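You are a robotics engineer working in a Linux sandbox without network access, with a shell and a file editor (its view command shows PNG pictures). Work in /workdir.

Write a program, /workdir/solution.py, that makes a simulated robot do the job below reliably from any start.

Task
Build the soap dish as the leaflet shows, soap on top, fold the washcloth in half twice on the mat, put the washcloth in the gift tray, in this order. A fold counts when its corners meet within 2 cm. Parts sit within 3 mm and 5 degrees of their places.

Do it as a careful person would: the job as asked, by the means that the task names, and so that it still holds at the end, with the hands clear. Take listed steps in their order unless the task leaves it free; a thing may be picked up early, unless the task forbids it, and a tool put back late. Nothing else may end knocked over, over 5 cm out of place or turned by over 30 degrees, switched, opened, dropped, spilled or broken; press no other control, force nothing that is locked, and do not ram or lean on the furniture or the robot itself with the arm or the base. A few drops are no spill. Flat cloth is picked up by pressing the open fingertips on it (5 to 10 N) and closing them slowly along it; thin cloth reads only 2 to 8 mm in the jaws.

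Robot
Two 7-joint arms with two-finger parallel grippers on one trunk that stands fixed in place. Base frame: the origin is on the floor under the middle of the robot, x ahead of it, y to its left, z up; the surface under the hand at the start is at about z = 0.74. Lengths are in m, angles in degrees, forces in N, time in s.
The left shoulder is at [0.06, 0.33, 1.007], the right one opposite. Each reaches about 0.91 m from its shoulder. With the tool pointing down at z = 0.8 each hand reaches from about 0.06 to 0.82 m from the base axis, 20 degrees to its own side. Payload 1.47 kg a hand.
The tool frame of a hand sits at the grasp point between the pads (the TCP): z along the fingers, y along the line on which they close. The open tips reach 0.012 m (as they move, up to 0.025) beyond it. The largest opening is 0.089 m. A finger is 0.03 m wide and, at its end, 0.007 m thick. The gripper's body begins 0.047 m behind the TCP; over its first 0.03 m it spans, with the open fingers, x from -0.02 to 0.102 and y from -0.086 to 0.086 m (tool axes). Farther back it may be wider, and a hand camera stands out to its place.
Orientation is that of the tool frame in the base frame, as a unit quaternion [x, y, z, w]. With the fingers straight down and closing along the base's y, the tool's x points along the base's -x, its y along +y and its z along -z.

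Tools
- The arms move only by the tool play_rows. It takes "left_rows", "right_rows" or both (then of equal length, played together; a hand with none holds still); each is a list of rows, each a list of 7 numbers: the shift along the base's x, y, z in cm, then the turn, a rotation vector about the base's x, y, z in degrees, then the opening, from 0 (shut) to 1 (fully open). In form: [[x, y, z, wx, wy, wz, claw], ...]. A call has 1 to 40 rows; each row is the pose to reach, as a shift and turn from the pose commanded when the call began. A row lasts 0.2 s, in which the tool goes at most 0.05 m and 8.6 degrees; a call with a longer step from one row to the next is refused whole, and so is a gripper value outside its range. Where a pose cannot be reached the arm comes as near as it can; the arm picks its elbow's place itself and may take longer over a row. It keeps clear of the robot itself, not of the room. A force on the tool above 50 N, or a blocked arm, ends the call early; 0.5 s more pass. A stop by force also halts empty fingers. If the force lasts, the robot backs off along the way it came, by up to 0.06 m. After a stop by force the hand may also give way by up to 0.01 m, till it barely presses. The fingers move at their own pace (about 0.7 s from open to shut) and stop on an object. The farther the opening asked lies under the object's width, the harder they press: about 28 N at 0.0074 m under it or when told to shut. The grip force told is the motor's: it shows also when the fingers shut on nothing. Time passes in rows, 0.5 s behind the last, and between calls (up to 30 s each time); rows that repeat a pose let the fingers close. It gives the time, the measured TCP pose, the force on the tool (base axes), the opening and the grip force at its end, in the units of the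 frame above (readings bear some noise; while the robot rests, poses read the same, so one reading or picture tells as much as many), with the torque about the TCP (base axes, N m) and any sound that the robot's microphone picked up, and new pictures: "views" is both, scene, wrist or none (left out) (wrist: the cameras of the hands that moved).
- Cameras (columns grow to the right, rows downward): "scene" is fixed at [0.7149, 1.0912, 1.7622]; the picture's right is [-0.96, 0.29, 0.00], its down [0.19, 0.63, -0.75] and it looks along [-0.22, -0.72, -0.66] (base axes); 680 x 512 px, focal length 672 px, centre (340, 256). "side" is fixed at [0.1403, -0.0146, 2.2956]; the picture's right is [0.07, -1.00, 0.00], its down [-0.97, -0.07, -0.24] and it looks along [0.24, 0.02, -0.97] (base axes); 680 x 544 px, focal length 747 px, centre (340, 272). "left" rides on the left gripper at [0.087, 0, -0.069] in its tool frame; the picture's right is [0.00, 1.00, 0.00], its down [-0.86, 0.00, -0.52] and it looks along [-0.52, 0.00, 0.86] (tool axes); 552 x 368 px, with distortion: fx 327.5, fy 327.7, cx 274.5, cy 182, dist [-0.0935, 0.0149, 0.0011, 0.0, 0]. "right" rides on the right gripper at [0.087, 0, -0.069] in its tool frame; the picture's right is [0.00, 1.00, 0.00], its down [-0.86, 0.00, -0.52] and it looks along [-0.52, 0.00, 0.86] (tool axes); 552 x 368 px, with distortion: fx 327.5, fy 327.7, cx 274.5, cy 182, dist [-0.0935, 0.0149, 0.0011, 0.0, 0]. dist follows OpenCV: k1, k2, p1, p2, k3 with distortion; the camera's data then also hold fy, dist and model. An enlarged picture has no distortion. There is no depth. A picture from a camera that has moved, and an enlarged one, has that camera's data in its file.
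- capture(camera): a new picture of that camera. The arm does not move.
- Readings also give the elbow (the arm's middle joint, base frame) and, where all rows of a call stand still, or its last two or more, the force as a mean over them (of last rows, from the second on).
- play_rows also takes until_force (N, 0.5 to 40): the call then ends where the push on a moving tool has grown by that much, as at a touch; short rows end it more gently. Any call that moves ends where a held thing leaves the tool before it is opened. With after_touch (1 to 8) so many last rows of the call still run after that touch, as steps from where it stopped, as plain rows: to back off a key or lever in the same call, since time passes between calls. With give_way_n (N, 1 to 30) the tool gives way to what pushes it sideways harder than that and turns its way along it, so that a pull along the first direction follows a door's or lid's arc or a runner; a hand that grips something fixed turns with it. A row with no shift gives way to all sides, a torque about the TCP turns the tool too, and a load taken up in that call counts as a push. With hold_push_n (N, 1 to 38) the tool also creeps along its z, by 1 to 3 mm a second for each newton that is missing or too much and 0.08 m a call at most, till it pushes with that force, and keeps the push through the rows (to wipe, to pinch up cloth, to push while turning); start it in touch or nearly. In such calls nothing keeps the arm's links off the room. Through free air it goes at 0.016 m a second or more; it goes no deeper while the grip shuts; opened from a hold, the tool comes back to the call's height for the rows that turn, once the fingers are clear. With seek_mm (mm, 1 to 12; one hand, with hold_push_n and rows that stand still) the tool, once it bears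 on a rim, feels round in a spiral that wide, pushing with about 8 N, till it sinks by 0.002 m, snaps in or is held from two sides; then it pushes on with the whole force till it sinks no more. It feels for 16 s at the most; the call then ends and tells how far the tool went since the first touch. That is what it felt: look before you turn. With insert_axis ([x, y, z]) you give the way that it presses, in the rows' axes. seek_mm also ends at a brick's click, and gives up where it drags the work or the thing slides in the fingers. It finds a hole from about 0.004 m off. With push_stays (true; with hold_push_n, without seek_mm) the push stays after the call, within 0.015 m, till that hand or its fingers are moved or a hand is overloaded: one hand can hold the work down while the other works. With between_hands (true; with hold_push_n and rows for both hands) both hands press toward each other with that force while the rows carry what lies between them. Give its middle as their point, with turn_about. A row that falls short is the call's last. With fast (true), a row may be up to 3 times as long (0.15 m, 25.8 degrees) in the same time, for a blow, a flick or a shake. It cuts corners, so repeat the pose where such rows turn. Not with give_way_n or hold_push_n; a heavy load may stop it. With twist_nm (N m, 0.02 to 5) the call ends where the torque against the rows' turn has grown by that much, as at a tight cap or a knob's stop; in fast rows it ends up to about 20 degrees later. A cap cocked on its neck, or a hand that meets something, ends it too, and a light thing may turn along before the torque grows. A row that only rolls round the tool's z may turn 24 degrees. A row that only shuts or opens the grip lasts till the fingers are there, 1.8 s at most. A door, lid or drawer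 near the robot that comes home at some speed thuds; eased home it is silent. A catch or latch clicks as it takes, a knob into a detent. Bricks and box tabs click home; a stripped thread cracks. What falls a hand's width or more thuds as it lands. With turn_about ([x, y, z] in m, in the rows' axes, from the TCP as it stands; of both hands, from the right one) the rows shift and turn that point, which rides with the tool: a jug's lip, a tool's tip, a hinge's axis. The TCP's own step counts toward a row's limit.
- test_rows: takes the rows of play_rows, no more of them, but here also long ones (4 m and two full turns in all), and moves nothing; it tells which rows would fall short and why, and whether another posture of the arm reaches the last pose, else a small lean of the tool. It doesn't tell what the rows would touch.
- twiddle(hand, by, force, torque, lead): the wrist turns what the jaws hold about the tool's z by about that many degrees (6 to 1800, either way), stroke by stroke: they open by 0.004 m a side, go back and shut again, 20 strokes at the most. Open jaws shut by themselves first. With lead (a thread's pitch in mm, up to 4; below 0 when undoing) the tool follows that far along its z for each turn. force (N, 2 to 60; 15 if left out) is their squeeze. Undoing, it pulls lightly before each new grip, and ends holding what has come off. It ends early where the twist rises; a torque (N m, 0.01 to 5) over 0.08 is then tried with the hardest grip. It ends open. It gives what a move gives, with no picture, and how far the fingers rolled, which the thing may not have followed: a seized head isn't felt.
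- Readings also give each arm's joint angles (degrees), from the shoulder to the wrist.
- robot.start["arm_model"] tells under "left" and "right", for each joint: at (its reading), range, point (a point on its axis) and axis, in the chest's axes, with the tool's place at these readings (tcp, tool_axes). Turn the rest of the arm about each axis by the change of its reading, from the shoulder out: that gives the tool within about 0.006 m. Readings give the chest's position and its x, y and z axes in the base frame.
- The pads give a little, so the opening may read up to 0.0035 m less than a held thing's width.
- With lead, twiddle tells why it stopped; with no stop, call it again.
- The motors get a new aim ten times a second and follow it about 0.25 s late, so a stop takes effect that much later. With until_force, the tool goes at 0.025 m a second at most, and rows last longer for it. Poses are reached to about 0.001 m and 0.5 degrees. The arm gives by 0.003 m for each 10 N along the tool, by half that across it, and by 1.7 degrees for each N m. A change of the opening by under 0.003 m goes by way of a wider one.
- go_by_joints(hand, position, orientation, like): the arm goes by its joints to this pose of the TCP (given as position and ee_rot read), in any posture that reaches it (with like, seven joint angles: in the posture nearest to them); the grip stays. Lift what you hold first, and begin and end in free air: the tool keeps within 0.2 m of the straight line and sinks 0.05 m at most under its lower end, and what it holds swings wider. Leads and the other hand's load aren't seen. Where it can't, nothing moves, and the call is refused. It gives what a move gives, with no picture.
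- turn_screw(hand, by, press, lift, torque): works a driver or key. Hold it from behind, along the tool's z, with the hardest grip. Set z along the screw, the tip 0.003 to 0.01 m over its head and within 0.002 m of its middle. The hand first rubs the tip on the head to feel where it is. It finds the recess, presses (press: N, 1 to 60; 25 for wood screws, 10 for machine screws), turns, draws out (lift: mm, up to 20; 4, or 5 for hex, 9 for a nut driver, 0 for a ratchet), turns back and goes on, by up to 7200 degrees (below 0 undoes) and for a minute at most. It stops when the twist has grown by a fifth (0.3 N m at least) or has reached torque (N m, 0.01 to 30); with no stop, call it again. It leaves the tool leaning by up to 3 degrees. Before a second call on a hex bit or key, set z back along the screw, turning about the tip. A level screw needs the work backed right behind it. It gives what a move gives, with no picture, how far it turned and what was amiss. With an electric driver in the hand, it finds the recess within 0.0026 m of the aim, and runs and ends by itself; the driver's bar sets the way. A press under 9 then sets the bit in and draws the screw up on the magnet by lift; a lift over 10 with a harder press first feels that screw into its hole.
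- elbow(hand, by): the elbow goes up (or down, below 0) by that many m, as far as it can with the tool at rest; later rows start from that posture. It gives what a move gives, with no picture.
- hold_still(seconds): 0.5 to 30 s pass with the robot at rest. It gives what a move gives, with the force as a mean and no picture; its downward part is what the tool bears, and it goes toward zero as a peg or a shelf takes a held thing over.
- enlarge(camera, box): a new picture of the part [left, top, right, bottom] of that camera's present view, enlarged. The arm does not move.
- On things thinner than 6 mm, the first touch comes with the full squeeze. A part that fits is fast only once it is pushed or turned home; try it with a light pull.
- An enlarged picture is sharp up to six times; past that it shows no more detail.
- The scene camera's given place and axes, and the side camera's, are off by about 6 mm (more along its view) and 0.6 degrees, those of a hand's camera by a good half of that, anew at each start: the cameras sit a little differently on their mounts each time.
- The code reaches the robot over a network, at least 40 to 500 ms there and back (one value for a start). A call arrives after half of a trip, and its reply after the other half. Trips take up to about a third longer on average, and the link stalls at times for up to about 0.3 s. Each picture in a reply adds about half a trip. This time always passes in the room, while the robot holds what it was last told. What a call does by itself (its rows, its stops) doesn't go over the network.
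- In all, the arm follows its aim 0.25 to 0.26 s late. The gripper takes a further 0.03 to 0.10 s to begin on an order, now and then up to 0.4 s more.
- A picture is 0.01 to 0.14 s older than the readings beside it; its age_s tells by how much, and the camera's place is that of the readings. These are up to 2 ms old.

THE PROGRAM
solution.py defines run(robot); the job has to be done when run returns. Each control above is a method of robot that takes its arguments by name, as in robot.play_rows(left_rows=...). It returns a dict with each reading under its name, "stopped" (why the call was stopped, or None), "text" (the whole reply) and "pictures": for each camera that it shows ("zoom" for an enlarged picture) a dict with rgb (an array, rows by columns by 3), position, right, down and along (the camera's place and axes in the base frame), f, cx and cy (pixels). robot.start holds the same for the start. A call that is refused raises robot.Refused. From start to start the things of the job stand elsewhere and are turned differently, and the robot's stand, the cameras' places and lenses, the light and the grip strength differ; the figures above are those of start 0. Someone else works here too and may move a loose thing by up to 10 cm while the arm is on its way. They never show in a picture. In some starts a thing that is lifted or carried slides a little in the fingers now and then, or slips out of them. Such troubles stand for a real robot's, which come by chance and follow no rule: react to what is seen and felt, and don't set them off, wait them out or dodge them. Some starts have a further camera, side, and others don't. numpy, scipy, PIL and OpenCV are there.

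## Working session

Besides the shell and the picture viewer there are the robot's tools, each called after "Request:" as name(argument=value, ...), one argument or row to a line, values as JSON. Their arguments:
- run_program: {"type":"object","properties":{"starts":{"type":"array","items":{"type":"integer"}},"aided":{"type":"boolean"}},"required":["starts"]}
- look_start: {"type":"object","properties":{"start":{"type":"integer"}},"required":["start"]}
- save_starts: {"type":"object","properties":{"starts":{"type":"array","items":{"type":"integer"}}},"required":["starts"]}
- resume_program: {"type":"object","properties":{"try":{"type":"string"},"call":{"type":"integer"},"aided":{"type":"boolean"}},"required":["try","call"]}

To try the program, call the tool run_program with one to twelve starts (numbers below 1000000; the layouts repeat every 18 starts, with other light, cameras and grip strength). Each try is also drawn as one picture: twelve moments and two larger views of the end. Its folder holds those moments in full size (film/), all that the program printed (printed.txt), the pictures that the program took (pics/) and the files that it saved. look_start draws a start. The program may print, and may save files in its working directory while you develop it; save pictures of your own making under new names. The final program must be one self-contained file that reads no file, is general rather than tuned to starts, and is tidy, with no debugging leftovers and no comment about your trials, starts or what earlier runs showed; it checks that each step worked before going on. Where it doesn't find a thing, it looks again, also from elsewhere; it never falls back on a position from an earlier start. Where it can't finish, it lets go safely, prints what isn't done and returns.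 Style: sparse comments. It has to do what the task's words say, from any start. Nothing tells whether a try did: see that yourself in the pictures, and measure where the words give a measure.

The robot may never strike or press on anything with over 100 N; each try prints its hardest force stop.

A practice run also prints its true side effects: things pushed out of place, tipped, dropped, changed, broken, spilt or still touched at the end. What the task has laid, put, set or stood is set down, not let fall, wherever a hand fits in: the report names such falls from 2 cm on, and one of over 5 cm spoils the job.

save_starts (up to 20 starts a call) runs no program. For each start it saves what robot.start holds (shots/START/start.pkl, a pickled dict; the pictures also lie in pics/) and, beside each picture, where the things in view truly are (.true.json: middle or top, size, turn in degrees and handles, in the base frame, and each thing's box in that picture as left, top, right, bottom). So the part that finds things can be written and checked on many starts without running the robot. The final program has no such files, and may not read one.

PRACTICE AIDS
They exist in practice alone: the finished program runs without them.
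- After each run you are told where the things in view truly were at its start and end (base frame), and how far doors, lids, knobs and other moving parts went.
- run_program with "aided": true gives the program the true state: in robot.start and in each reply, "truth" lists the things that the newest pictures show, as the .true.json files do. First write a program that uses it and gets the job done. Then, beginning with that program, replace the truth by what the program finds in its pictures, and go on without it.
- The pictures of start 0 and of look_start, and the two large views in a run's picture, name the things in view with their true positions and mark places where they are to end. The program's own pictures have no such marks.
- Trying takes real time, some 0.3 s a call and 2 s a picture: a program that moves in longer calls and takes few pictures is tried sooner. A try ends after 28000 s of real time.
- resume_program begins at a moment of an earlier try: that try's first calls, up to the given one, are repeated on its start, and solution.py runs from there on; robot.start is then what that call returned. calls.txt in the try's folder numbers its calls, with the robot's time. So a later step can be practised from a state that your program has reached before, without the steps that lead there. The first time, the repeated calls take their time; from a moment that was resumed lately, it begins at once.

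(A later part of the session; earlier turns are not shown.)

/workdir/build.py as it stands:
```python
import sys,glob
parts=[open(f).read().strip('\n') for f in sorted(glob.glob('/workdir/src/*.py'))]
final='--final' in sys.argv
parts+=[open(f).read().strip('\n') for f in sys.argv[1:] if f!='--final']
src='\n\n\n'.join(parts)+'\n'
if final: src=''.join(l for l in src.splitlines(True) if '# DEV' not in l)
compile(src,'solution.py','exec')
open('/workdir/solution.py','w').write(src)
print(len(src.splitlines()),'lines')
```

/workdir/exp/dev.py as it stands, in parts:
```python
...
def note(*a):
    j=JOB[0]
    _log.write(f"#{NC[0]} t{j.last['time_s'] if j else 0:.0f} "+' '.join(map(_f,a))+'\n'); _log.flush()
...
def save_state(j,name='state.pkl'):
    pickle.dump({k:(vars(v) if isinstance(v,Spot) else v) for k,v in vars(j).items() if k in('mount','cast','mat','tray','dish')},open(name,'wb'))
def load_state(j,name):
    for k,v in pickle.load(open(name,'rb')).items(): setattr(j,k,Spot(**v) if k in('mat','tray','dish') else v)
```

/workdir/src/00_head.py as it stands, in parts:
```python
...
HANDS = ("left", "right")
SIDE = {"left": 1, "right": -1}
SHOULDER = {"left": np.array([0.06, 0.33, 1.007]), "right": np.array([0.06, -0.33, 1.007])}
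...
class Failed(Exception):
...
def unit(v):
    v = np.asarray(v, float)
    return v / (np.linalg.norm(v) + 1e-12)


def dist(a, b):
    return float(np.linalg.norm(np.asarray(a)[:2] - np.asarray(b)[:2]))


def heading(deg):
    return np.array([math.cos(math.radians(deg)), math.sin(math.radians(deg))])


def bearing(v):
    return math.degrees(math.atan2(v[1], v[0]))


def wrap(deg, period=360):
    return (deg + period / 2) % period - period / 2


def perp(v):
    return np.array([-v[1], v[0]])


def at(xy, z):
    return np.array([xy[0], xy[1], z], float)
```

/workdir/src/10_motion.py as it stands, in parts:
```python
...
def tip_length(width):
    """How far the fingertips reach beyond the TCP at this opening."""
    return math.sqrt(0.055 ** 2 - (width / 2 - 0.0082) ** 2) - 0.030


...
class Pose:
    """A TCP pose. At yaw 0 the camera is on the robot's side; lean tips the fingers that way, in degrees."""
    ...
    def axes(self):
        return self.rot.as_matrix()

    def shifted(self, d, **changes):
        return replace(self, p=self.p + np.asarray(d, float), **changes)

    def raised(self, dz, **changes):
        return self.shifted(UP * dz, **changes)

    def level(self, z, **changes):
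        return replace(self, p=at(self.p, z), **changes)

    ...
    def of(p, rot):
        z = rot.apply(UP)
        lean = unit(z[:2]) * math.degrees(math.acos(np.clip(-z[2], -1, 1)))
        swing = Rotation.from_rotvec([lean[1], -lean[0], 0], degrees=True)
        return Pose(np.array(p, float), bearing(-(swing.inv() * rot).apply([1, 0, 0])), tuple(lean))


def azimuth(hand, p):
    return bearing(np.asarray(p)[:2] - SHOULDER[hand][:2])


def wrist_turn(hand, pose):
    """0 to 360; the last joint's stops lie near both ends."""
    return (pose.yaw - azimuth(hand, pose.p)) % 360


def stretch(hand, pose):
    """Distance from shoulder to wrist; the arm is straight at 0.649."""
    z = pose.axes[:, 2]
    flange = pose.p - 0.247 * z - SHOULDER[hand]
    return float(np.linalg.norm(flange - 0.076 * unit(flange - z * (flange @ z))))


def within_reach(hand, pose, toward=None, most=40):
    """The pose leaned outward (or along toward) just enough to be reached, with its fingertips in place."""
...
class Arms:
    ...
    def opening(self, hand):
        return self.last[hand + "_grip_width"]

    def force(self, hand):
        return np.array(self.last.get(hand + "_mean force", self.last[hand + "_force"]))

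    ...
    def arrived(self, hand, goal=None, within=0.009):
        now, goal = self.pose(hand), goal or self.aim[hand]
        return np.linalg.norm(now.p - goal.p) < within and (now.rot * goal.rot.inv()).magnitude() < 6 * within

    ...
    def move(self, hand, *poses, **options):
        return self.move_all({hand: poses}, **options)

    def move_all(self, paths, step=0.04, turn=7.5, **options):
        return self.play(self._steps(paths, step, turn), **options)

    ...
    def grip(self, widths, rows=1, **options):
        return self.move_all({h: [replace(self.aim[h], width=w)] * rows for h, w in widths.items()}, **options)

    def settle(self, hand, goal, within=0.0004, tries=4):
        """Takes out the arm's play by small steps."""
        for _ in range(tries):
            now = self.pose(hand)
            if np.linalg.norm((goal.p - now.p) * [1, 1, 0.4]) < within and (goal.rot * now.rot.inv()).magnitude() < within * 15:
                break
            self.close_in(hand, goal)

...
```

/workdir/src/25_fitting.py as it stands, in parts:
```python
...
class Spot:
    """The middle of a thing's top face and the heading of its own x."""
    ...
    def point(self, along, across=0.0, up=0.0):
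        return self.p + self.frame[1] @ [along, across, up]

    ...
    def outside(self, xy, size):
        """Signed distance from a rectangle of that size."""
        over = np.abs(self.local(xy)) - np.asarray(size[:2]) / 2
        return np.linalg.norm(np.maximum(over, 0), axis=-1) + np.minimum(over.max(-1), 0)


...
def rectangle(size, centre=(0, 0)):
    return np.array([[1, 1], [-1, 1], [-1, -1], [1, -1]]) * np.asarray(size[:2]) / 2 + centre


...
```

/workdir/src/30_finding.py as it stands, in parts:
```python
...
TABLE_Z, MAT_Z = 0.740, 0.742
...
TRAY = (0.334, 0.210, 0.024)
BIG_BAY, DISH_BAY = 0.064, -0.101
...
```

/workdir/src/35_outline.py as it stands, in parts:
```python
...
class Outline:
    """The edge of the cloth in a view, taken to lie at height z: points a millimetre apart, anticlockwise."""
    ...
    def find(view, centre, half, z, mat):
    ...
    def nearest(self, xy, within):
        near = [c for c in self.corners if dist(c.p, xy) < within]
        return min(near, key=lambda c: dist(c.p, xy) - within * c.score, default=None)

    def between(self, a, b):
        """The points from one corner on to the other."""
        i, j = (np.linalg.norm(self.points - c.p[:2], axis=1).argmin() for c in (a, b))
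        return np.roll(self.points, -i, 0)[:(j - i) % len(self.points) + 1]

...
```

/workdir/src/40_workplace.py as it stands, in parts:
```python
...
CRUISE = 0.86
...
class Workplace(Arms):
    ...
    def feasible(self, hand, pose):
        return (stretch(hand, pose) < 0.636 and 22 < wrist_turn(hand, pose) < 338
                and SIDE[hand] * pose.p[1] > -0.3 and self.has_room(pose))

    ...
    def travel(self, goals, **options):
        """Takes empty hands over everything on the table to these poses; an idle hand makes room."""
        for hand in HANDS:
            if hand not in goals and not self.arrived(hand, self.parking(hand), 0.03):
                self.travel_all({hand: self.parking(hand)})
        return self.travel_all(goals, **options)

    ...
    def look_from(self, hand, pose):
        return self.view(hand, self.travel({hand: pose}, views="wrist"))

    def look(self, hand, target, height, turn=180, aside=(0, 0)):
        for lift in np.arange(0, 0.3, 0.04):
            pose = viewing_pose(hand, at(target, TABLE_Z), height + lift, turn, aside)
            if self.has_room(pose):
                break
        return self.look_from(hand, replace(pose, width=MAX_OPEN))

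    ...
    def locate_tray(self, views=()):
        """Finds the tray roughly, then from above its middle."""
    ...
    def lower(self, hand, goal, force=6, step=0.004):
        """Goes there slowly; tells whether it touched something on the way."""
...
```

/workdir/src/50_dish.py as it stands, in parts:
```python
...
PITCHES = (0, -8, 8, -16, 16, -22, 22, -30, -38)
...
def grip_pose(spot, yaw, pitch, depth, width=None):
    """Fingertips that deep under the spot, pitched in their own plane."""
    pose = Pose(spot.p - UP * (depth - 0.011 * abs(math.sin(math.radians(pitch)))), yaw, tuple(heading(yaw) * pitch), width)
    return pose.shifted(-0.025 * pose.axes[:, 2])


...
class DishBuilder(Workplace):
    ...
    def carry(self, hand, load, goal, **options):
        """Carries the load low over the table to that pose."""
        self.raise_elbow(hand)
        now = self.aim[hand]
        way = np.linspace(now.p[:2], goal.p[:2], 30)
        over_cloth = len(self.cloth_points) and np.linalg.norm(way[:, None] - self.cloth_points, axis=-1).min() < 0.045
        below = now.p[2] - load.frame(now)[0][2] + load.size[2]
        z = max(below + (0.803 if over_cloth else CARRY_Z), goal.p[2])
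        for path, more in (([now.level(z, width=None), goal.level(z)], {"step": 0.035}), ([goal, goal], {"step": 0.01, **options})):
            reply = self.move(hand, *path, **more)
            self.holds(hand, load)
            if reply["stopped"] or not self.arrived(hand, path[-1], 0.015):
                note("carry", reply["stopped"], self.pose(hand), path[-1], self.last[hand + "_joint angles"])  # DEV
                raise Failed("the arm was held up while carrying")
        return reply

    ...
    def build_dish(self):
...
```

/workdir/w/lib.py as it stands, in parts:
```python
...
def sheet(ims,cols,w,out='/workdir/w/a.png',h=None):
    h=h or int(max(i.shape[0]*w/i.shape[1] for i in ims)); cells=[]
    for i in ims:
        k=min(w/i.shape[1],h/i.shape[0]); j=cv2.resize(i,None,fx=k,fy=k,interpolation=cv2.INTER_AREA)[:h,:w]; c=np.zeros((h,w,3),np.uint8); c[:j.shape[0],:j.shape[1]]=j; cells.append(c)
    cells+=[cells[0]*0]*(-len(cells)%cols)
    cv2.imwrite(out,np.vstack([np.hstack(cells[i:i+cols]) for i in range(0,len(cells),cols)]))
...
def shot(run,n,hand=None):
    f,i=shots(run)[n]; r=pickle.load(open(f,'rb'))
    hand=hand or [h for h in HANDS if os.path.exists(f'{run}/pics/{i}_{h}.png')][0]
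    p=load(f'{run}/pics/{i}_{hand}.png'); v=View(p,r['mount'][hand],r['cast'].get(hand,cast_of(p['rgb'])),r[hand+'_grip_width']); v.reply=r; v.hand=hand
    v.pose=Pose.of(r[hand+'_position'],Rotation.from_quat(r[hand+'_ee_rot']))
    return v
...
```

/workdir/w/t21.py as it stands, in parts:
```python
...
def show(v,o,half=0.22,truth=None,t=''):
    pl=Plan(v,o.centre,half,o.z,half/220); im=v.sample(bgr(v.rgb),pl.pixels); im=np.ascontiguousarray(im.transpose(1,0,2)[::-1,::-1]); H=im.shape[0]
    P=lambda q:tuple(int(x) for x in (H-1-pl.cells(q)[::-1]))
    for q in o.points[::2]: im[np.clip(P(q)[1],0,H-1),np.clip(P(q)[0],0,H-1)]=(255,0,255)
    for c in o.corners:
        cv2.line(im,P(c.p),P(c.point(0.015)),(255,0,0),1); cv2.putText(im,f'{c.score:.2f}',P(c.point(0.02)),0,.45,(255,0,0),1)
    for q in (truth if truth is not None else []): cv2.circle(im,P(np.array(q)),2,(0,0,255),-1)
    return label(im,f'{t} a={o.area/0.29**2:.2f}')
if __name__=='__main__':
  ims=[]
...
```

View /workdir/w/a.png

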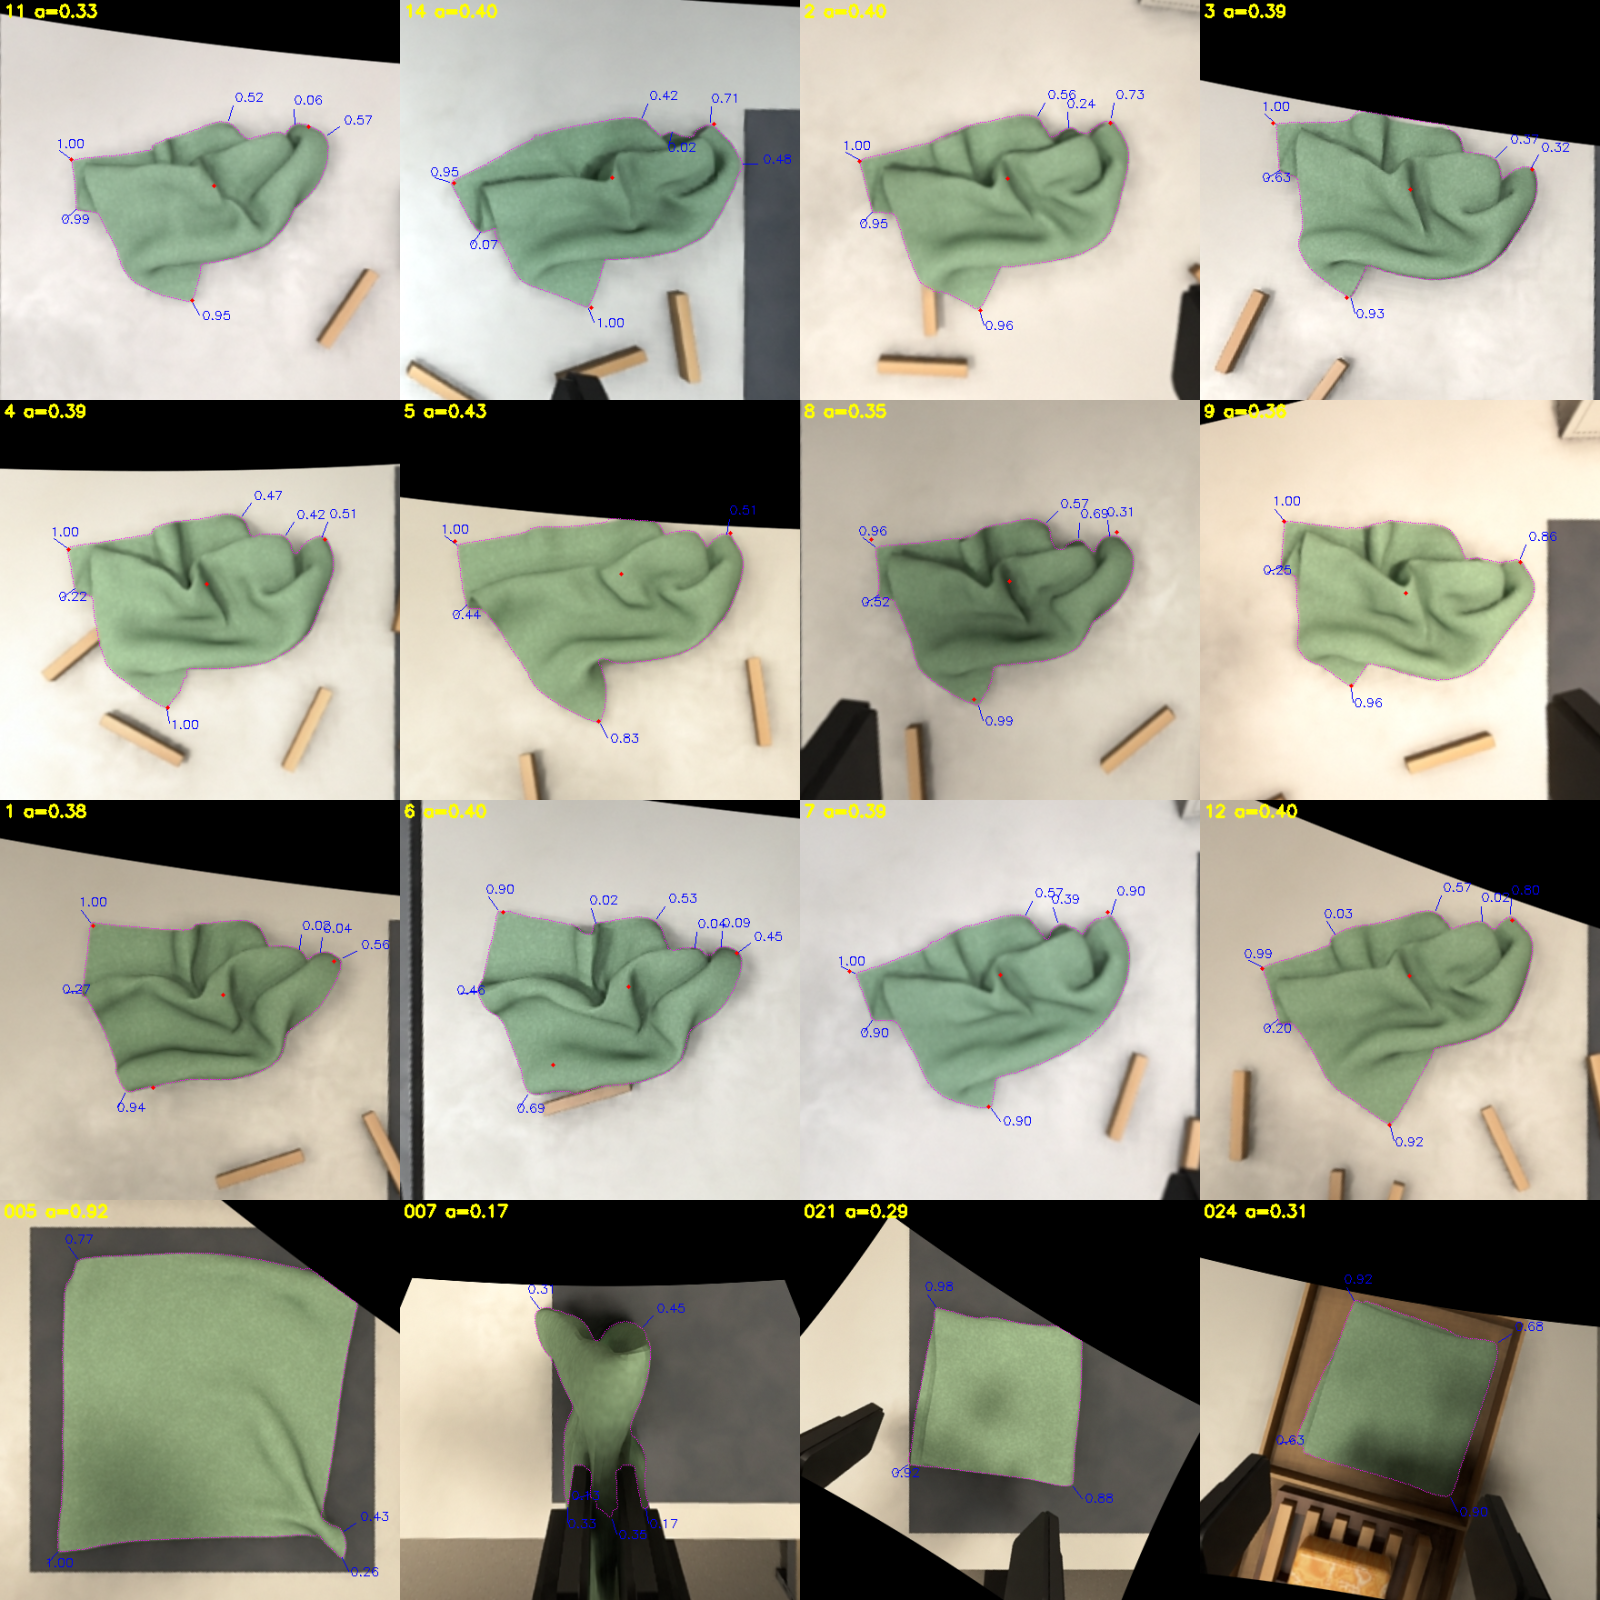

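```bash
cd /workdir && cat > src/60_cloth.py <<'E'
# ---------------------------------------------------------------- the washcloth

CLOTH = 0.29
LAYER = 0.006
PINCH_WIDTH, PINCH_INSET = 0.04, 0.015
HANG_Z = 1.06


def tip_pose(xy, z, yaw, lean=(0, 0), width=None):
    """The pose that puts the shut fingertips there."""
    pose = Pose(at(xy, z), yaw, tuple(lean), width)
    return pose.shifted(-0.025 * pose.axes[:, 2])


def astride(inner, out, span, slope, yaw):
    """The pose with one fingertip at inner and the other span farther out, slope degrees higher."""
    y = at(out * math.cos(math.radians(slope)), math.sin(math.radians(slope)))
    x = at(-heading(yaw), 0)
    z = np.cross(x, y) * -np.sign(np.cross(x, y)[2])
    rot = Rotation.from_matrix(np.array([x, np.cross(z, x), z]).T)
    return replace(Pose.of(inner + y * span / 2 - z * tip_length(span), rot), width=span)


def edge_grasp(edge, out, yaw, depth, rise, gap, pushed, draw=0.0):
    """One finger holds the cloth down; the other comes along the ground and turns the edge up between them."""
    slope = -math.degrees(math.atan2(rise, max(pushed, 0.022)))

    def pose(drawn, span, angle=None):
        angle = -math.degrees(math.atan2(rise, max(span, 0.022))) if angle is None else angle
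        return astride(at(edge[:2] - out * (depth + drawn), MAT_Z + rise), out, span, angle, yaw)

    wide = depth + draw + gap
    return ([pose(drawn, wide) for drawn in np.linspace(0, draw, 4 if draw else 1)]
            + [pose(draw, span) for span in np.linspace(wide, pushed, 4)[1:]]
            + [pose(draw, pushed * (1 - t), slope + (30 - slope) * t) for t in (0.25, 0.5, 0.75, 0.98)])


class ClothFolder(DishBuilder):
    def __init__(self, robot):
        super().__init__(robot)
        self.cloth_at = None

    def look_at_cloth(self, z=0.745, height=0.5):
        places = [self.mat.point(0, y) for y in (0.3, 0, -0.3, 0.45)]
        target = places.pop(0) if self.cloth_at is None else self.cloth_at
        for _ in range(7):
            hand = "left" if target[1] > -0.15 else "right"
            outline = Outline.find(self.look(hand, target, height), target, 0.4, z, self.mat)
            if outline and outline.whole:
                self.cloth_at = outline.centre
                note("cloth", round(outline.area / CLOTH ** 2, 3), outline.box(), outline.box().size, outline.corners, cloth_truth())  # DEV
                return outline
            if outline:
                target, height = outline.centre, min(height + 0.05, 0.56)
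            elif places:
                target = places.pop(0)
        raise Failed("the washcloth is nowhere to be seen")

    def corner_near(self, view, corner, z=None):
        outline = Outline.find(view, corner.p, 0.09, z or corner.p[2], self.mat)
        found = outline and outline.nearest(corner.p, 0.025)
        note("corner", corner, found)  # DEV
        if not found:
            raise Failed("the washcloth is not where it was")
        return found

    def has_cloth(self, *hands):
        if any(self.opening(hand) < 0.0012 for hand in hands):
            raise Failed("the washcloth slipped out of the fingers")

    def draw(self, paths, **options):
        """Moves hands that hold the cloth."""
        reply = self.move_all(paths, **options)
        self.has_cloth(*paths)
        if not all(self.arrived(hand, path[-1], 0.025) for hand, path in paths.items()):
            note("draw", reply["stopped"], [(self.pose(h), p[-1], self.last[h + "_joint angles"]) for h, p in paths.items()])  # DEV
            raise Failed("an arm was held up with the washcloth")
        return reply

    def pinch_pose(self, hand, point, yaw):
        for turn, pitch in sorted(itertools.product((0, -15, 15, -30, 30), PITCHES), key=lambda q: abs(q[0]) + abs(q[1])):
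            pose = grip_pose(Spot(at(point, MAT_Z + 0.003), 0), yaw + turn, pitch, 0, PINCH_WIDTH)
            if self.feasible(hand, pose) and self.feasible(hand, pose.level(CRUISE)):
                return pose
        return None

    def corner_pose(self, hand, corner, side):
        return self.pinch_pose(hand, corner.point(-PINCH_INSET), corner.yaw + 90 * side)

    def pinch(self, poses):
        self.move_all({hand: [pose.raised(0.03), pose.raised(0.012)] for hand, pose in poses.items()}, step=0.03)
        for hand, pose in poses.items():
            self.lower(hand, pose.raised(-0.012), 5)
        self.move_all({hand: [replace(self.aim[hand], width=w) for w in np.linspace(PINCH_WIDTH, 0, 6)[1:]] for hand in poses}, hold_push_n=7)
        note("pinched", [(self.pose(h), self.opening(h)) for h in poses])  # DEV
        self.has_cloth(*poses)

    def pinch_corners(self, corners, sides):
        poses = {hand: self.corner_pose(hand, corner, sides[hand]) for hand, corner in corners.items()}
        reply = self.travel({hand: pose.raised(0.1) for hand, pose in poses.items()}, views="wrist")
        poses = {hand: self.corner_pose(hand, self.corner_near(self.view(hand, reply), corner), sides[hand]) or poses[hand]
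                 for hand, corner in corners.items()}
        self.pinch(poses)

    def leave_corners(self, outs):
        """Lets the corners down and opens the fingers outward over them."""
        for hand in outs:
            self.lower(hand, self.aim[hand].raised(-0.02), 4)
        self.move_all({hand: [self.aim[hand].shifted(at(out * w / 2, 0.001 - w / 25), width=w) for w in (0.015, 0.03, 0.045)]
                       + [self.aim[hand].shifted(at(out * 0.024, 0.06), width=0.045)] for hand, out in outs.items()}, step=0.02)

    def lane(self):
        """The y at which the open cloth lies nearest to the mat's middle, clear of the tray."""
        grid = np.array(list(itertools.product(np.linspace(-0.22, 0.14, 10), np.linspace(-0.15, 0.15, 7))))
        return next(y for y in np.arange(max(self.mat.p[1], -0.14), 1, 0.01)
                    if self.tray.outside(grid + [self.mat.p[0], y], TRAY).min() > 0.03)

    def drag_corner(self, outline):
        """Draws a corner out of the heap, to where both hands reach the cloth."""
        goal = np.array([self.mat.p[0] - 0.08, self.lane() - 0.06])
        ways = [(corner.score - dist(corner.p, SHOULDER[hand]) + (corner.p[:2] - outline.centre) @ unit(goal - outline.centre), hand, corner, side)
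                for corner in outline.corners for hand in HANDS for side in (1, -1) if self.corner_pose(hand, corner, side)
                and 40 < (corner.yaw + 90 * side - azimuth(hand, corner.p)) % 360 < 320]
        if not ways:
            raise Failed("the washcloth is out of reach")
        _, hand, corner, side = max(ways, key=lambda way: way[0])
        self.pinch_corners({hand: corner}, {hand: side})
        start, out = self.aim[hand], heading(corner.yaw)
        middle = start.p[:2] + 0.05 * out
        middle[0] = max(middle[0], self.mat.p[0] - 0.15)
        yaw = start.yaw + np.clip(wrap(bearing(goal - middle) - corner.yaw), -60, 60)
        yaw = azimuth(hand, goal) + np.clip(wrist_turn(hand, start) + yaw - start.yaw + azimuth(hand, start.p) - azimuth(hand, goal), 30, 330)
        self.draw({hand: [start.raised(0.04), within_reach(hand, tip_pose(middle, 0.82, start.yaw)),
                          within_reach(hand, tip_pose(goal, 0.78, yaw)), within_reach(hand, tip_pose(goal, 0.758, yaw))]}, step=0.03)
        self.leave_corners({hand: heading(yaw - 90 * side)})
        self.cloth_at = goal + 0.15 * unit(outline.centre - goal)

    def best_pair(self, outline):
        """Two corners that seem to share an edge, one for each hand, and the side on which each camera rides."""
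        best = (1.3, None, None)
        for left, right in itertools.permutations(outline.corners, 2):
            line = left.p[:2] - right.p[:2]
            side = int(np.sign(perp(line) @ (left.p[:2] - outline.centre)))
            edge = outline.between(*(left, right)[::side])
            detour = len(edge) * 0.001 - np.linalg.norm(line)
            merit = (left.score + right.score - 6 * detour - 4 * abs(len(edge) * 0.001 - CLOTH)
                     + 0.2 * side + 0.5 * (unit(line)[1] - 1))
            if merit > best[0] and 0.15 < np.linalg.norm(line) < CLOTH + 0.025:
                corners, sides = {"left": left, "right": right}, {hand: SIDE[hand] * side for hand in HANDS}
                if all(self.corner_pose(hand, corners[hand], sides[hand]) for hand in HANDS):
                    best = (merit, corners, sides)
        note("pair", best)  # DEV
        return best[1:]

    def abreast(self, x, y, z, half, turn=90):
        """Both hands' poses with the fingertips half to each side of that point, the cameras outside."""
        poses = {}
        for hand in HANDS:
            xy = np.array([x, y + SIDE[hand] * half])
            yaw = azimuth(hand, xy) + np.clip(180 + SIDE[hand] * turn - azimuth(hand, xy), 24, 336)
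            poses[hand] = within_reach(hand, tip_pose(xy, z, yaw))
        return poses

    def draw_both(self, *stations, **options):
        return self.draw({hand: [station[hand] for station in stations] for hand in HANDS}, **options)

    def spread_out(self, corners, sides):
        """Hangs the cloth from two corners, pulls that edge straight and lays it out, away from the robot."""
        self.pinch_corners(corners, sides)
        y, edge = self.lane(), self.mat.p[0] - 0.22
        half = dist(*(self.pose(hand).p for hand in HANDS)) / 2 - 0.01
        hang = edge + VARIANT["hang"]
        self.draw_both({hand: self.aim[hand].raised(0.08) for hand in HANDS}, self.abreast(hang + 0.1, y, HANG_Z, half),
                       *[self.abreast(hang, y, HANG_Z, half)] * 2, step=0.035)
        for _ in range(3):
            reply = self.move_all({hand: [pose] for hand, pose in self.abreast(hang, y, HANG_Z, 0.145).items()}, step=0.002, until_force=2.5)
            half = dist(*(self.pose(hand).p for hand in HANDS)) / 2
            note("taut", half, [self.force(h) for h in HANDS], [self.opening(h) for h in HANDS])  # DEV
            if not reply["stopped"] or self.force("right")[1] - self.force("left")[1] > 2:
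                break
        half, end = half - 0.002, edge + 0.06 + CLOTH - 0.012
        if hang < edge:
            way = [self.abreast(hang, y, 0.86, half), self.abreast(edge + 0.05, y, 0.81, half)]
        else:
            way = [self.abreast(hang + 0.03, y, 1.0, half), self.abreast(hang + 0.2, y, 0.86, half)]
        self.draw_both(*way, self.abreast(end - 0.04, y, 0.785, half, 120), self.abreast(end, y, 0.758, half, 135), step=0.025)
        self.leave_corners({hand: heading(self.aim[hand].yaw + 90 * SIDE[hand]) for hand in HANDS})
        self.cloth_at = np.array([end - CLOTH / 2, y])

    def four_corners(self, outline, yaw):
        """Near left, near right, far right and far left, as seen along yaw."""
        box = outline.box()
        turn = wrap(box.yaw - yaw, 90)
        size = box.size if abs(wrap(box.yaw - yaw - turn, 180)) < 45 else box.size[::-1]
        box = replace(box, yaw=yaw + turn)
        corners = [outline.nearest(box.point(*xy), 0.045) for xy in np.roll(rectangle(size), -1, 0)]
        return corners if all(corners) else None

    def open_square(self, outline):
        """The cloth's corners if it lies open and flat."""
        corners = self.four_corners(outline, 0)
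        if not corners:
            return None
        sides = [dist(corners[i - 1].p, corners[i].p) for i in range(4)]
        note("square", np.round(sides, 3))  # DEV
        return corners if min(sides) > CLOTH - VARIANT["short"] and outline.area > VARIANT["area"] * CLOTH ** 2 else None

    def unfold(self):
        for k in range(8):
            outline = self.look_at_cloth()
            VARIANT.update(short=0.012 + 0.006 * max(k - 2, 0), area=0.96 - 0.02 * max(k - 2, 0))  # DEV
            square = self.open_square(outline)
            if square:
                return square
            corners, sides = self.best_pair(outline)
            if corners:
                self.spread_out(corners, sides)
            else:
                self.drag_corner(outline)
        raise Failed("the washcloth does not come to lie flat")

    def folding_place(self):
        """Where the once folded cloth is to lie; its x points to the fold."""
        grid = np.array(list(itertools.product(np.linspace(-0.2, 0, 6), np.linspace(-0.15, 0.15, 7))))
        y = next(y for y in np.arange(self.mat.p[1], 1, 0.005) if self.tray.outside(grid + [self.mat.p[0], y], TRAY).min() > 0.045)
        return Spot(np.array([self.mat.p[0] - 0.07, y, MAT_Z]), 0)

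    def first_fold(self, square):
        """Lifts the cloth by the middles of its side edges and lays the two hanging halves down together."""
        ends = {"left": (square[0], square[3]), "right": (square[1], square[2])}

        def poses():
            found = {}
            for hand, (near, far) in ends.items():
                along = unit(far.p - near.p)[:2]
                middle = (near.p + far.p)[:2] / 2 - SIDE[hand] * 0.02 * perp(along)
                found[hand] = self.pinch_pose(hand, middle, bearing(along) - 90 * SIDE[hand])
            if not all(found.values()):
                raise Failed("the washcloth's edges are out of reach")
            return found

        reply = self.travel({hand: pose.raised(0.16) for hand, pose in poses().items()}, views="wrist")
        for hand in HANDS:
            view = self.view(hand, reply)
            ends[hand] = [self.corner_near(view, corner) for corner in ends[hand]]
        note("ends", ends, cloth_truth())  # DEV
        self.pinch(poses())
        place, half = self.folding_place(), dist(*(self.pose(hand).p for hand in HANDS)) / 2
        x, y = place.point(CLOTH / 4)[:2]
        self.draw_both({hand: self.aim[hand].level(0.916) for hand in HANDS}, *[self.abreast(x - 0.2, y, 0.891, half)] * 3, step=0.02)
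        self.draw_both(self.abreast(x - 0.12, y, 0.849, half), self.abreast(x - 0.01, y, 0.755, half), self.abreast(x, y, 0.75, half), step=0.015)
        self.grip({hand: 0.03 for hand in HANDS})
        self.move_all({hand: [self.aim[hand].raised(0.06)] for hand in HANDS})
        self.cloth_at = place.p
        return place

    def grasp_edge(self, hand, path, above):
        self.move(hand, path[0].raised(above + 0.02), path[0].raised(above), path[0].raised(above), step=0.025)
        self.settle(hand, path[0].raised(above), 0.0007, 2)
        self.lower(hand, self.aim[hand].raised(-above - 0.01), 5)
        off = self.aim[hand].p - path[0].p
        self.move(hand, *[pose.shifted(off) for pose in path[1:]], replace(path[-1].shifted(off), width=0), turn=8, hold_push_n=6)
        note("edge grasp", off * 1000, self.opening(hand))  # DEV
        self.has_cloth(hand)

    def second_fold(self, corners):
        """Turns the right end over onto the left one, holding its two layers at their corner."""
        goal, corner = corners[:2]

        def plan():
            way = unit(goal.p - corner.p)[:2]
            start, yaw, length = corner.p[:2] - 0.012 * perp(way), bearing(way) + 90, dist(goal.p, corner.p)
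            end = length - 0.008

            def pose(u, height, width=0.0):
                return tip_pose(start + way * u, 0.754 + height, yaw, way * np.interp(u, [0.03, 0.08, 0.2], [0, 10, -35]), width)

            arc = [pose(u, min(0.8 * math.sqrt(u * (length - u)), 0.9 * (end - u) + 0.012)) for u in np.linspace(0.03, end, 14)]
            away = [pose(end, 0.014, 0.012), pose(end + 0.01, 0.015, 0.016), pose(end + 0.035, 0.022, 0.016), pose(end + 0.04, 0.07, 0.016)]
            return edge_grasp(start, -way, yaw, 0.021, 0.005, 0.007, 0.018, draw=0.012), arc, away

        grasp, arc, away = plan()
        hand = min(HANDS, key=lambda h: max(stretch(h, pose) + (not self.feasible(h, pose)) for pose in grasp + arc))
        corner = self.corner_near(self.look_from(hand, grasp[0].raised(0.1)), corner)
        grasp, arc, away = plan()
        self.grasp_edge(hand, grasp, 0.012)
        self.draw({hand: arc[:9]}, step=0.025)
        self.draw({hand: arc[9:]}, step=0.02)
        self.move(hand, *away, step=0.012)
        self.cloth_at = (goal.p + corners[3].p)[:2] / 2 - unit(goal.p - corner.p)[:2] * CLOTH / 4

    def lay_in_tray(self, corners):
        """Takes the four layers at their corner and draws them into the big compartment along its diagonal."""
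        hand, corner, depth = "right", corners[0], 0.04
        out = unit(corner.p - corners[2].p)[:2]
        self.locate_tray()
        bay = self.tray.point(BIG_BAY)[:2]
        way = max((heading(self.tray.yaw + 45 + 90 * k) for k in range(4)), key=lambda way: way @ (SHOULDER[hand][:2] - bay))
        yaw = bearing(out) + 90

        def grasp():
            return edge_grasp(corner.p, out, yaw, depth, 0.0105, 0.016, 0.028)

        corner = self.corner_near(self.look_from(hand, grasp()[0].raised(0.1)), corner)
        self.grasp_edge(hand, grasp(), 0.025)
        hold, end = corner.p[:2] - out * depth, bay + way * (0.106 - depth)
        self.draw({hand: [within_reach(hand, tip_pose(hold - out * back, z, yaw)) for back, z in ((0.01, 0.8), (0.05, 0.88), (0.08, 0.956))]}, step=0.025)
        path = [within_reach(hand, tip_pose(end + way * u, z, bearing(way) + 90, -way * lean), most=40 - lean)
                for u, z, lean in ((-0.23, 0.956, 0), (-0.15, 0.881, 15), (-0.02, 0.78, 30), (0, 0.766, 30))]
        self.draw({hand: path[:1] * 2}, step=0.03)
        self.draw({hand: path[1:]}, step=0.015)
        self.move(hand, *[path[-1].shifted(at(way * u, up), width=0.025) for u, up in ((0, 0.007), (0.025, 0.022), (0.04, 0.07))], step=0.012)
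        self.cloth_at = bay
E
cat > exp/c1.py <<'E'
import os
START=int(os.path.basename(os.getcwd()).split('start')[1]) if 'start' in os.path.basename(os.getcwd()) else 0
VARIANT=dict(hang=-0.05 if START%2==0 else 0.005)
def cloth_truth():
    t=TRUTH.get('washcloth')
    if not t: return ''
    c=np.array(t['own_corners']); d=lambda i,j: int(round(1000*dist(c[i],c[j])))
    return f"\n   TRUE {np.round(c*1000).astype(int).tolist()} open {t['lies_open']} top {t['top_z']} d01 {d(0,1)} d23 {d(2,3)} d02 {d(0,2)} d13 {d(1,3)} d03 {d(0,3)} d12 {d(1,2)}"
def cloth_stage(j):
    sq=j.unfold(); note('FLAT')
    place=j.first_fold(sq); o=j.look_at_cloth(0.749,0.42); note('FOLD1')
    j.second_fold(j.four_corners(o,place.yaw)); o=j.look_at_cloth(0.756,0.32); note('FOLD2')
    j.lay_in_tray(j.four_corners(o,place.yaw)); j.look_at_cloth(0.758,0.32); note('IN TRAY')
def run(robot):
    j=ClothFolder(robot)
    try:
        j.build_dish(); note('DISH DONE'); save_state(j)
        cloth_stage(j)
    except Failed as e: note('FAILED',e)
    except Exception:
        import traceback; note('CRASH',traceback.format_exc())
E
cat > exp/c2.py <<'E'
def run(robot):
    j=ClothFolder(robot); JOB[0]=j
    load_state(j,'/workdir/runs/028_start6/state.pkl')
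    try: cloth_stage(j)
    except Failed as e: note('FAILED',e)
    except Exception:
        import traceback; note('CRASH',traceback.format_exc())
E
python3 build.py exp/dev.py exp/c1.py exp/c2.py; ls runs/028_start6/state.pkl; grep -n "DONE" runs/028_start6/log.txt; tail -3 runs/028_start6/calls.txt
```

```text
1836 lines
runs/028_start6/state.pkl
92:#192 t310 DISH DONE
190 306.6 s play_rows
191 308.0 s play_rows
192 310.2 s play_rows
```

Request:
resume_program(
  try="028_start6",
  call=192,
  aided=true,
)

```text
start 6: the program ran to its end; ended at 477 s after 63 calls; force stops 0; side effects: none; picture: runs/030_start6/film.png
truly, at the start (base frame, m): slat middle [0.538, 0.344, 0.748], turned -164.0 degrees; slat middle [0.428, 0.063, 0.748], turned 175.0 degrees; slat middle [0.618, -0.005, 0.75], turned -109.0 degrees; slat middle [0.483, -0.023, 0.75], turned -170.0 degrees; slat middle [0.657, -0.093, 0.75], turned 134.0 degrees; slat middle [0.547, 0.083, 0.75], turned 105.0 degrees; orange soap middle [0.671, -0.35, 0.758], turned 64.0 degrees; washcloth middle [0.635, 0.31, 0.76], its own corners [[0.646, 0.307, 0.743], [0.68, 0.198, 0.746], [0.568, 0.382, 0.743], [0.721, 0.432, 0.744]], 37% lying open; mat top [0.612, -0.09, 0.742], turned 90.0 degrees; gift tray inside top [0.671, -0.35, 0.745], turned -108.0 degrees; soap dish middle [0.514, -0.298, 0.754], turned 72.0 degrees; gift tray middle [0.61, -0.33, 0.753], turned 72.0 degrees
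truly, at the end (base frame, m): slat middle [0.536, -0.239, 0.764], turned 73.0 degrees; slat middle [0.519, -0.288, 0.763], turned 72.0 degrees; slat middle [0.511, -0.313, 0.763], turned -108.0 degrees; slat middle [0.504, -0.338, 0.763], turned 72.0 degrees; slat middle [0.496, -0.363, 0.763], turned 72.0 degrees; slat middle [0.528, -0.264, 0.763], turned 72.0 degrees; orange soap middle [0.516, -0.301, 0.785], turned 72.0 degrees; washcloth middle [0.699, -0.339, 0.768], its own corners [[0.684, -0.275, 0.753], [0.607, -0.402, 0.748], [0.589, -0.392, 0.753], [0.597, -0.394, 0.765]], 25% lying open; mat top [0.612, -0.09, 0.742], turned 90.0 degrees; gift tray inside top [0.672, -0.35, 0.745], turned -109.0 degrees; gift tray middle [0.611, -0.33, 0.753], turned 71.0 degrees; soap dish middle [0.515, -0.301, 0.754], turned 72.0 degrees
```

```bash
cd /workdir && cut -c1-330 runs/030_start6/log.txt; cat > w/t22.py <<'E'
"""montage of the overview looks at the cloth: t22.py cols RUN..."""
exec(open('/workdir/w/t21.py').read().split("if __name__")[0])
import re
ims=[]; cols=int(sys.argv[1])
for run in sys.argv[2:]:
    run='runs/'+run; L=open(run+'/log.txt').read(); row=[]
    for m in re.finditer(r'#(\d+) t\d+ cloth \S+ <([-\d.]+),([-\d.]+),([-\d.]+)',L):
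        n=int(m[1]); v=shot(run,n); T={t['name']:t for t in v.reply.get('truth',[])}; c=np.array([float(m[i]) for i in (2,3,4)])/1000
        o=Outline.find(v,c,0.3,c[2],Spot(np.array([c[0]-.1,0,0]),0))
        row.append(show(v,o,0.22 if o.area>.03 else .13,T.get('washcloth',{}).get('own_corners'),f'{run.split("start")[1]}#{n}'))
    if len(sys.argv)>3: row=(row+[row[0]*0]*cols)[:cols] if len(row)<=cols else row[:2]+row[2-cols:]
    ims+=row
sheet(ims,cols,1680//cols)
E
python3 w/t22.py 4 030_start6
```

```text
#2 t314 elbow left 31.1 [21.5 -33.3 -22.3 139.4 -12.3 72.3 16.5]
#3 t316 cloth 0.416 <620.7,329.6,745.0 y-3.7 s0.00> [0.1929 0.263] [<680.6,196.8,745.0 y-48.5 s0.37> <684.7,214.4,745.0 y5.2 s0.17> <683.8,236.5,745.0 y-11.5 s0.02> <710.5,273.6,745.0 y-45.1 s0.55> <710.1,332.9,745.0 y22.6 s0.07> <708.3,360.7,745.0 y-18.1 s0.02> <725.1,433.9,745.0 y32.5 s1.00> <623.9,463.3,745.0 y103.3 s0.56> <5
   TRUE [[646, 307, 743], [680, 199, 746], [565, 382, 743], [724, 432, 744]] open 0.4 top 0.797 d01 113 d23 167 d02 110 d13 237 d03 147 d12 216
#3 t316 pair [1.3 None None]
#4 t318 corner <526.8,400.4,745.0 y155.4 s0.89> <527.3,386.7,745.0 y158.5 s0.93>
#7 t329 pinched [[P<543.7,381.0,772.0 y-111.6 l0.4,0.0> 0.0064]]
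#11 t340 cloth 0.655 <566.8,97.1,745.0 y-50.9 s0.00> [0.2405 0.3027] [<540.2,-81.1,745.0 y-67.0 s0.51> <699.0,89.8,745.0 y-36.4 s0.51> <607.2,285.0,745.0 y86.4 s1.00> <390.0,106.5,745.0 y170.2 s0.69> <513.7,-78.1,745.0 y-120.2 s0.45>] 
   TRUE [[607, 284, 743], [688, 103, 765], [515, -32, 752], [390, 105, 744]] open 0.63 top 0.778 d01 198 d23 185 d02 329 d13 298 d03 281 d12 219
#11 t340 pair [1.663 {left:<607.2,285.0,745.0 y86.4 s1.00> right:<390.0,106.5,745.0 y170.2 s0.69>} {left:1 right:-1}]
#12 t343 corner <607.2,285.0,745.0 y86.4 s1.00> <607.1,284.4,745.0 y85.4 s1.00>
#12 t343 corner <390.0,106.5,745.0 y170.2 s0.69> <390.6,106.2,745.0 y170.3 s1.00>
#16 t356 pinched [[P<606.2,267.8,767.9 y175.6 l0.3,-0.4> 0.0029] [P<407.3,104.0,767.9 y80.1 l0.8,-0.2> 0.0068]]
#18 t363 taut 0.1316 [[0.7 -3.2 -0.8] [0.9 2.8 0.2]] [0.0024 0.0032]
#25 t382 cloth 1.033 <589.3,15.4,745.0 y88.4 s0.00> [0.2991 0.3054] [<736.9,-134.3,745.0 y-45.5 s1.00> <746.4,151.1,745.0 y38.3 s0.98> <454.7,169.1,745.0 y126.3 s1.00> <437.6,-129.8,745.0 y-133.8 s1.00>] 
   TRUE [[743, 149, 750], [455, 167, 747], [441, -129, 747], [734, -132, 753]] open 0.98 top 0.753 d01 289 d23 293 d02 410 d13 409 d03 281 d12 296
#25 t382 square [0.292 0.299 0.299 0.286]
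#25 t382 FLAT
#26 t385 corner <454.7,169.1,745.0 y126.3 s1.00> <453.2,168.0,745.0 y128.3 s1.00>
#26 t385 corner <746.4,151.1,745.0 y38.3 s0.98> <748.4,149.7,745.0 y36.6 s0.97>
#26 t385 corner <437.6,-129.8,745.0 y-133.8 s1.00> <438.8,-127.0,745.0 y-134.4 s1.00>
#26 t385 corner <736.9,-134.3,745.0 y-45.5 s1.00> <739.7,-128.6,745.0 y-38.1 s1.00>
#26 t385 ends {left:[<453.2,168.0,745.0 y128.3 s1.00> <748.4,149.7,745.0 y36.6 s0.97>] right:[<438.8,-127.0,745.0 y-134.4 s1.00> <739.7,-128.6,745.0 y-38.1 s1.00>]} 
   TRUE [[743, 149, 750], [455, 167, 747], [441, -129, 747], [734, -132, 753]] open 0.98 top 0.753 d01 289 d23 293 d02 410 d13 409 d03 281 d12 296
#31 t399 pinched [[P<600.4,138.0,768.4 y-93.6 l0.3,-0.2> 0.0063] [P<590.0,-106.7,770.6 y89.8 l0.2,-0.0> 0.0076]]
#36 t412 elbow right 19.93 [4.1 35.2 22.4 93.9 -15.9 54.3 122.2]
#38 t418 cloth 0.53 <546.7,18.0,749.0 y0.5 s0.00> [0.157 0.299] [<626.7,-129.2,749.0 y-42.8 s1.00> <624.4,167.2,749.0 y44.3 s0.94> <474.1,166.0,749.0 y133.4 s1.00> <476.9,-132.1,749.0 y-133.1 s1.00>] 
   TRUE [[479, 166, 743], [475, 163, 753], [479, -130, 753], [479, -128, 745]] open 0.5 top 0.756 d01 5 d23 2 d02 296 d13 291 d03 294 d12 293
#38 t418 FOLD1
#39 t420 corner <476.9,-132.1,749.0 y-133.1 s1.00> <474.4,-128.4,749.0 y-134.2 s1.00>
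#44 t429 edge grasp [-0.2555 -0.8 1.545] 0.0043
#48 t439 cloth 0.264 <545.3,102.2,756.0 y-5.0 s0.00> [0.152 0.1609] [<613.6,21.7,756.0 y-42.2 s0.83> <624.8,164.6,756.0 y41.0 s1.00> <476.6,184.3,756.0 y135.4 s0.91> <465.4,28.1,756.0 y-134.4 s0.99>] 
   TRUE [[480, 172, 743], [476, 169, 750], [477, 183, 756], [482, 171, 765]] open 0.26 top 0.787 d01 5 d23 13 d02 11 d13 6 d03 2 d12 14
#48 t439 FOLD2
#50 t444 tray <611.9,-329.1,765.6 y341.7 s0.88>
#51 t447 corner <476.6,184.3,756.0 y135.4 s0.91> <477.2,185.1,756.0 y134.9 s0.94>
#56 t456 edge grasp [0.9417 0.8216 1.013] 0.0069
#61 t473 elbow right 37.31 [-44.5 10.1 35.1 135.8 47 16.3 -171]
#63 t477 cloth 0.264 <683.5,-335.5,758.0 y-58.4 s0.00> [0.1522 0.2101] [<665.4,-420.9,758.0 y-86.6 s0.24> <791.4,-308.7,758.0 y36.0 s0.71> <739.1,-225.0,758.0 y77.1 s1.00> <655.4,-260.8,758.0 y109.7 s0.91> <594.2,-393.7,758.0 y-151.6 s0.90>] 
   TRUE [[684, -275, 753], [607, -402, 748], [589, -392, 753], [597, -394, 765]] open 0.25 top 0.807 d01 149 d23 8 d02 151 d13 13 d03 147 d12 21
#63 t477 IN TRAY
```

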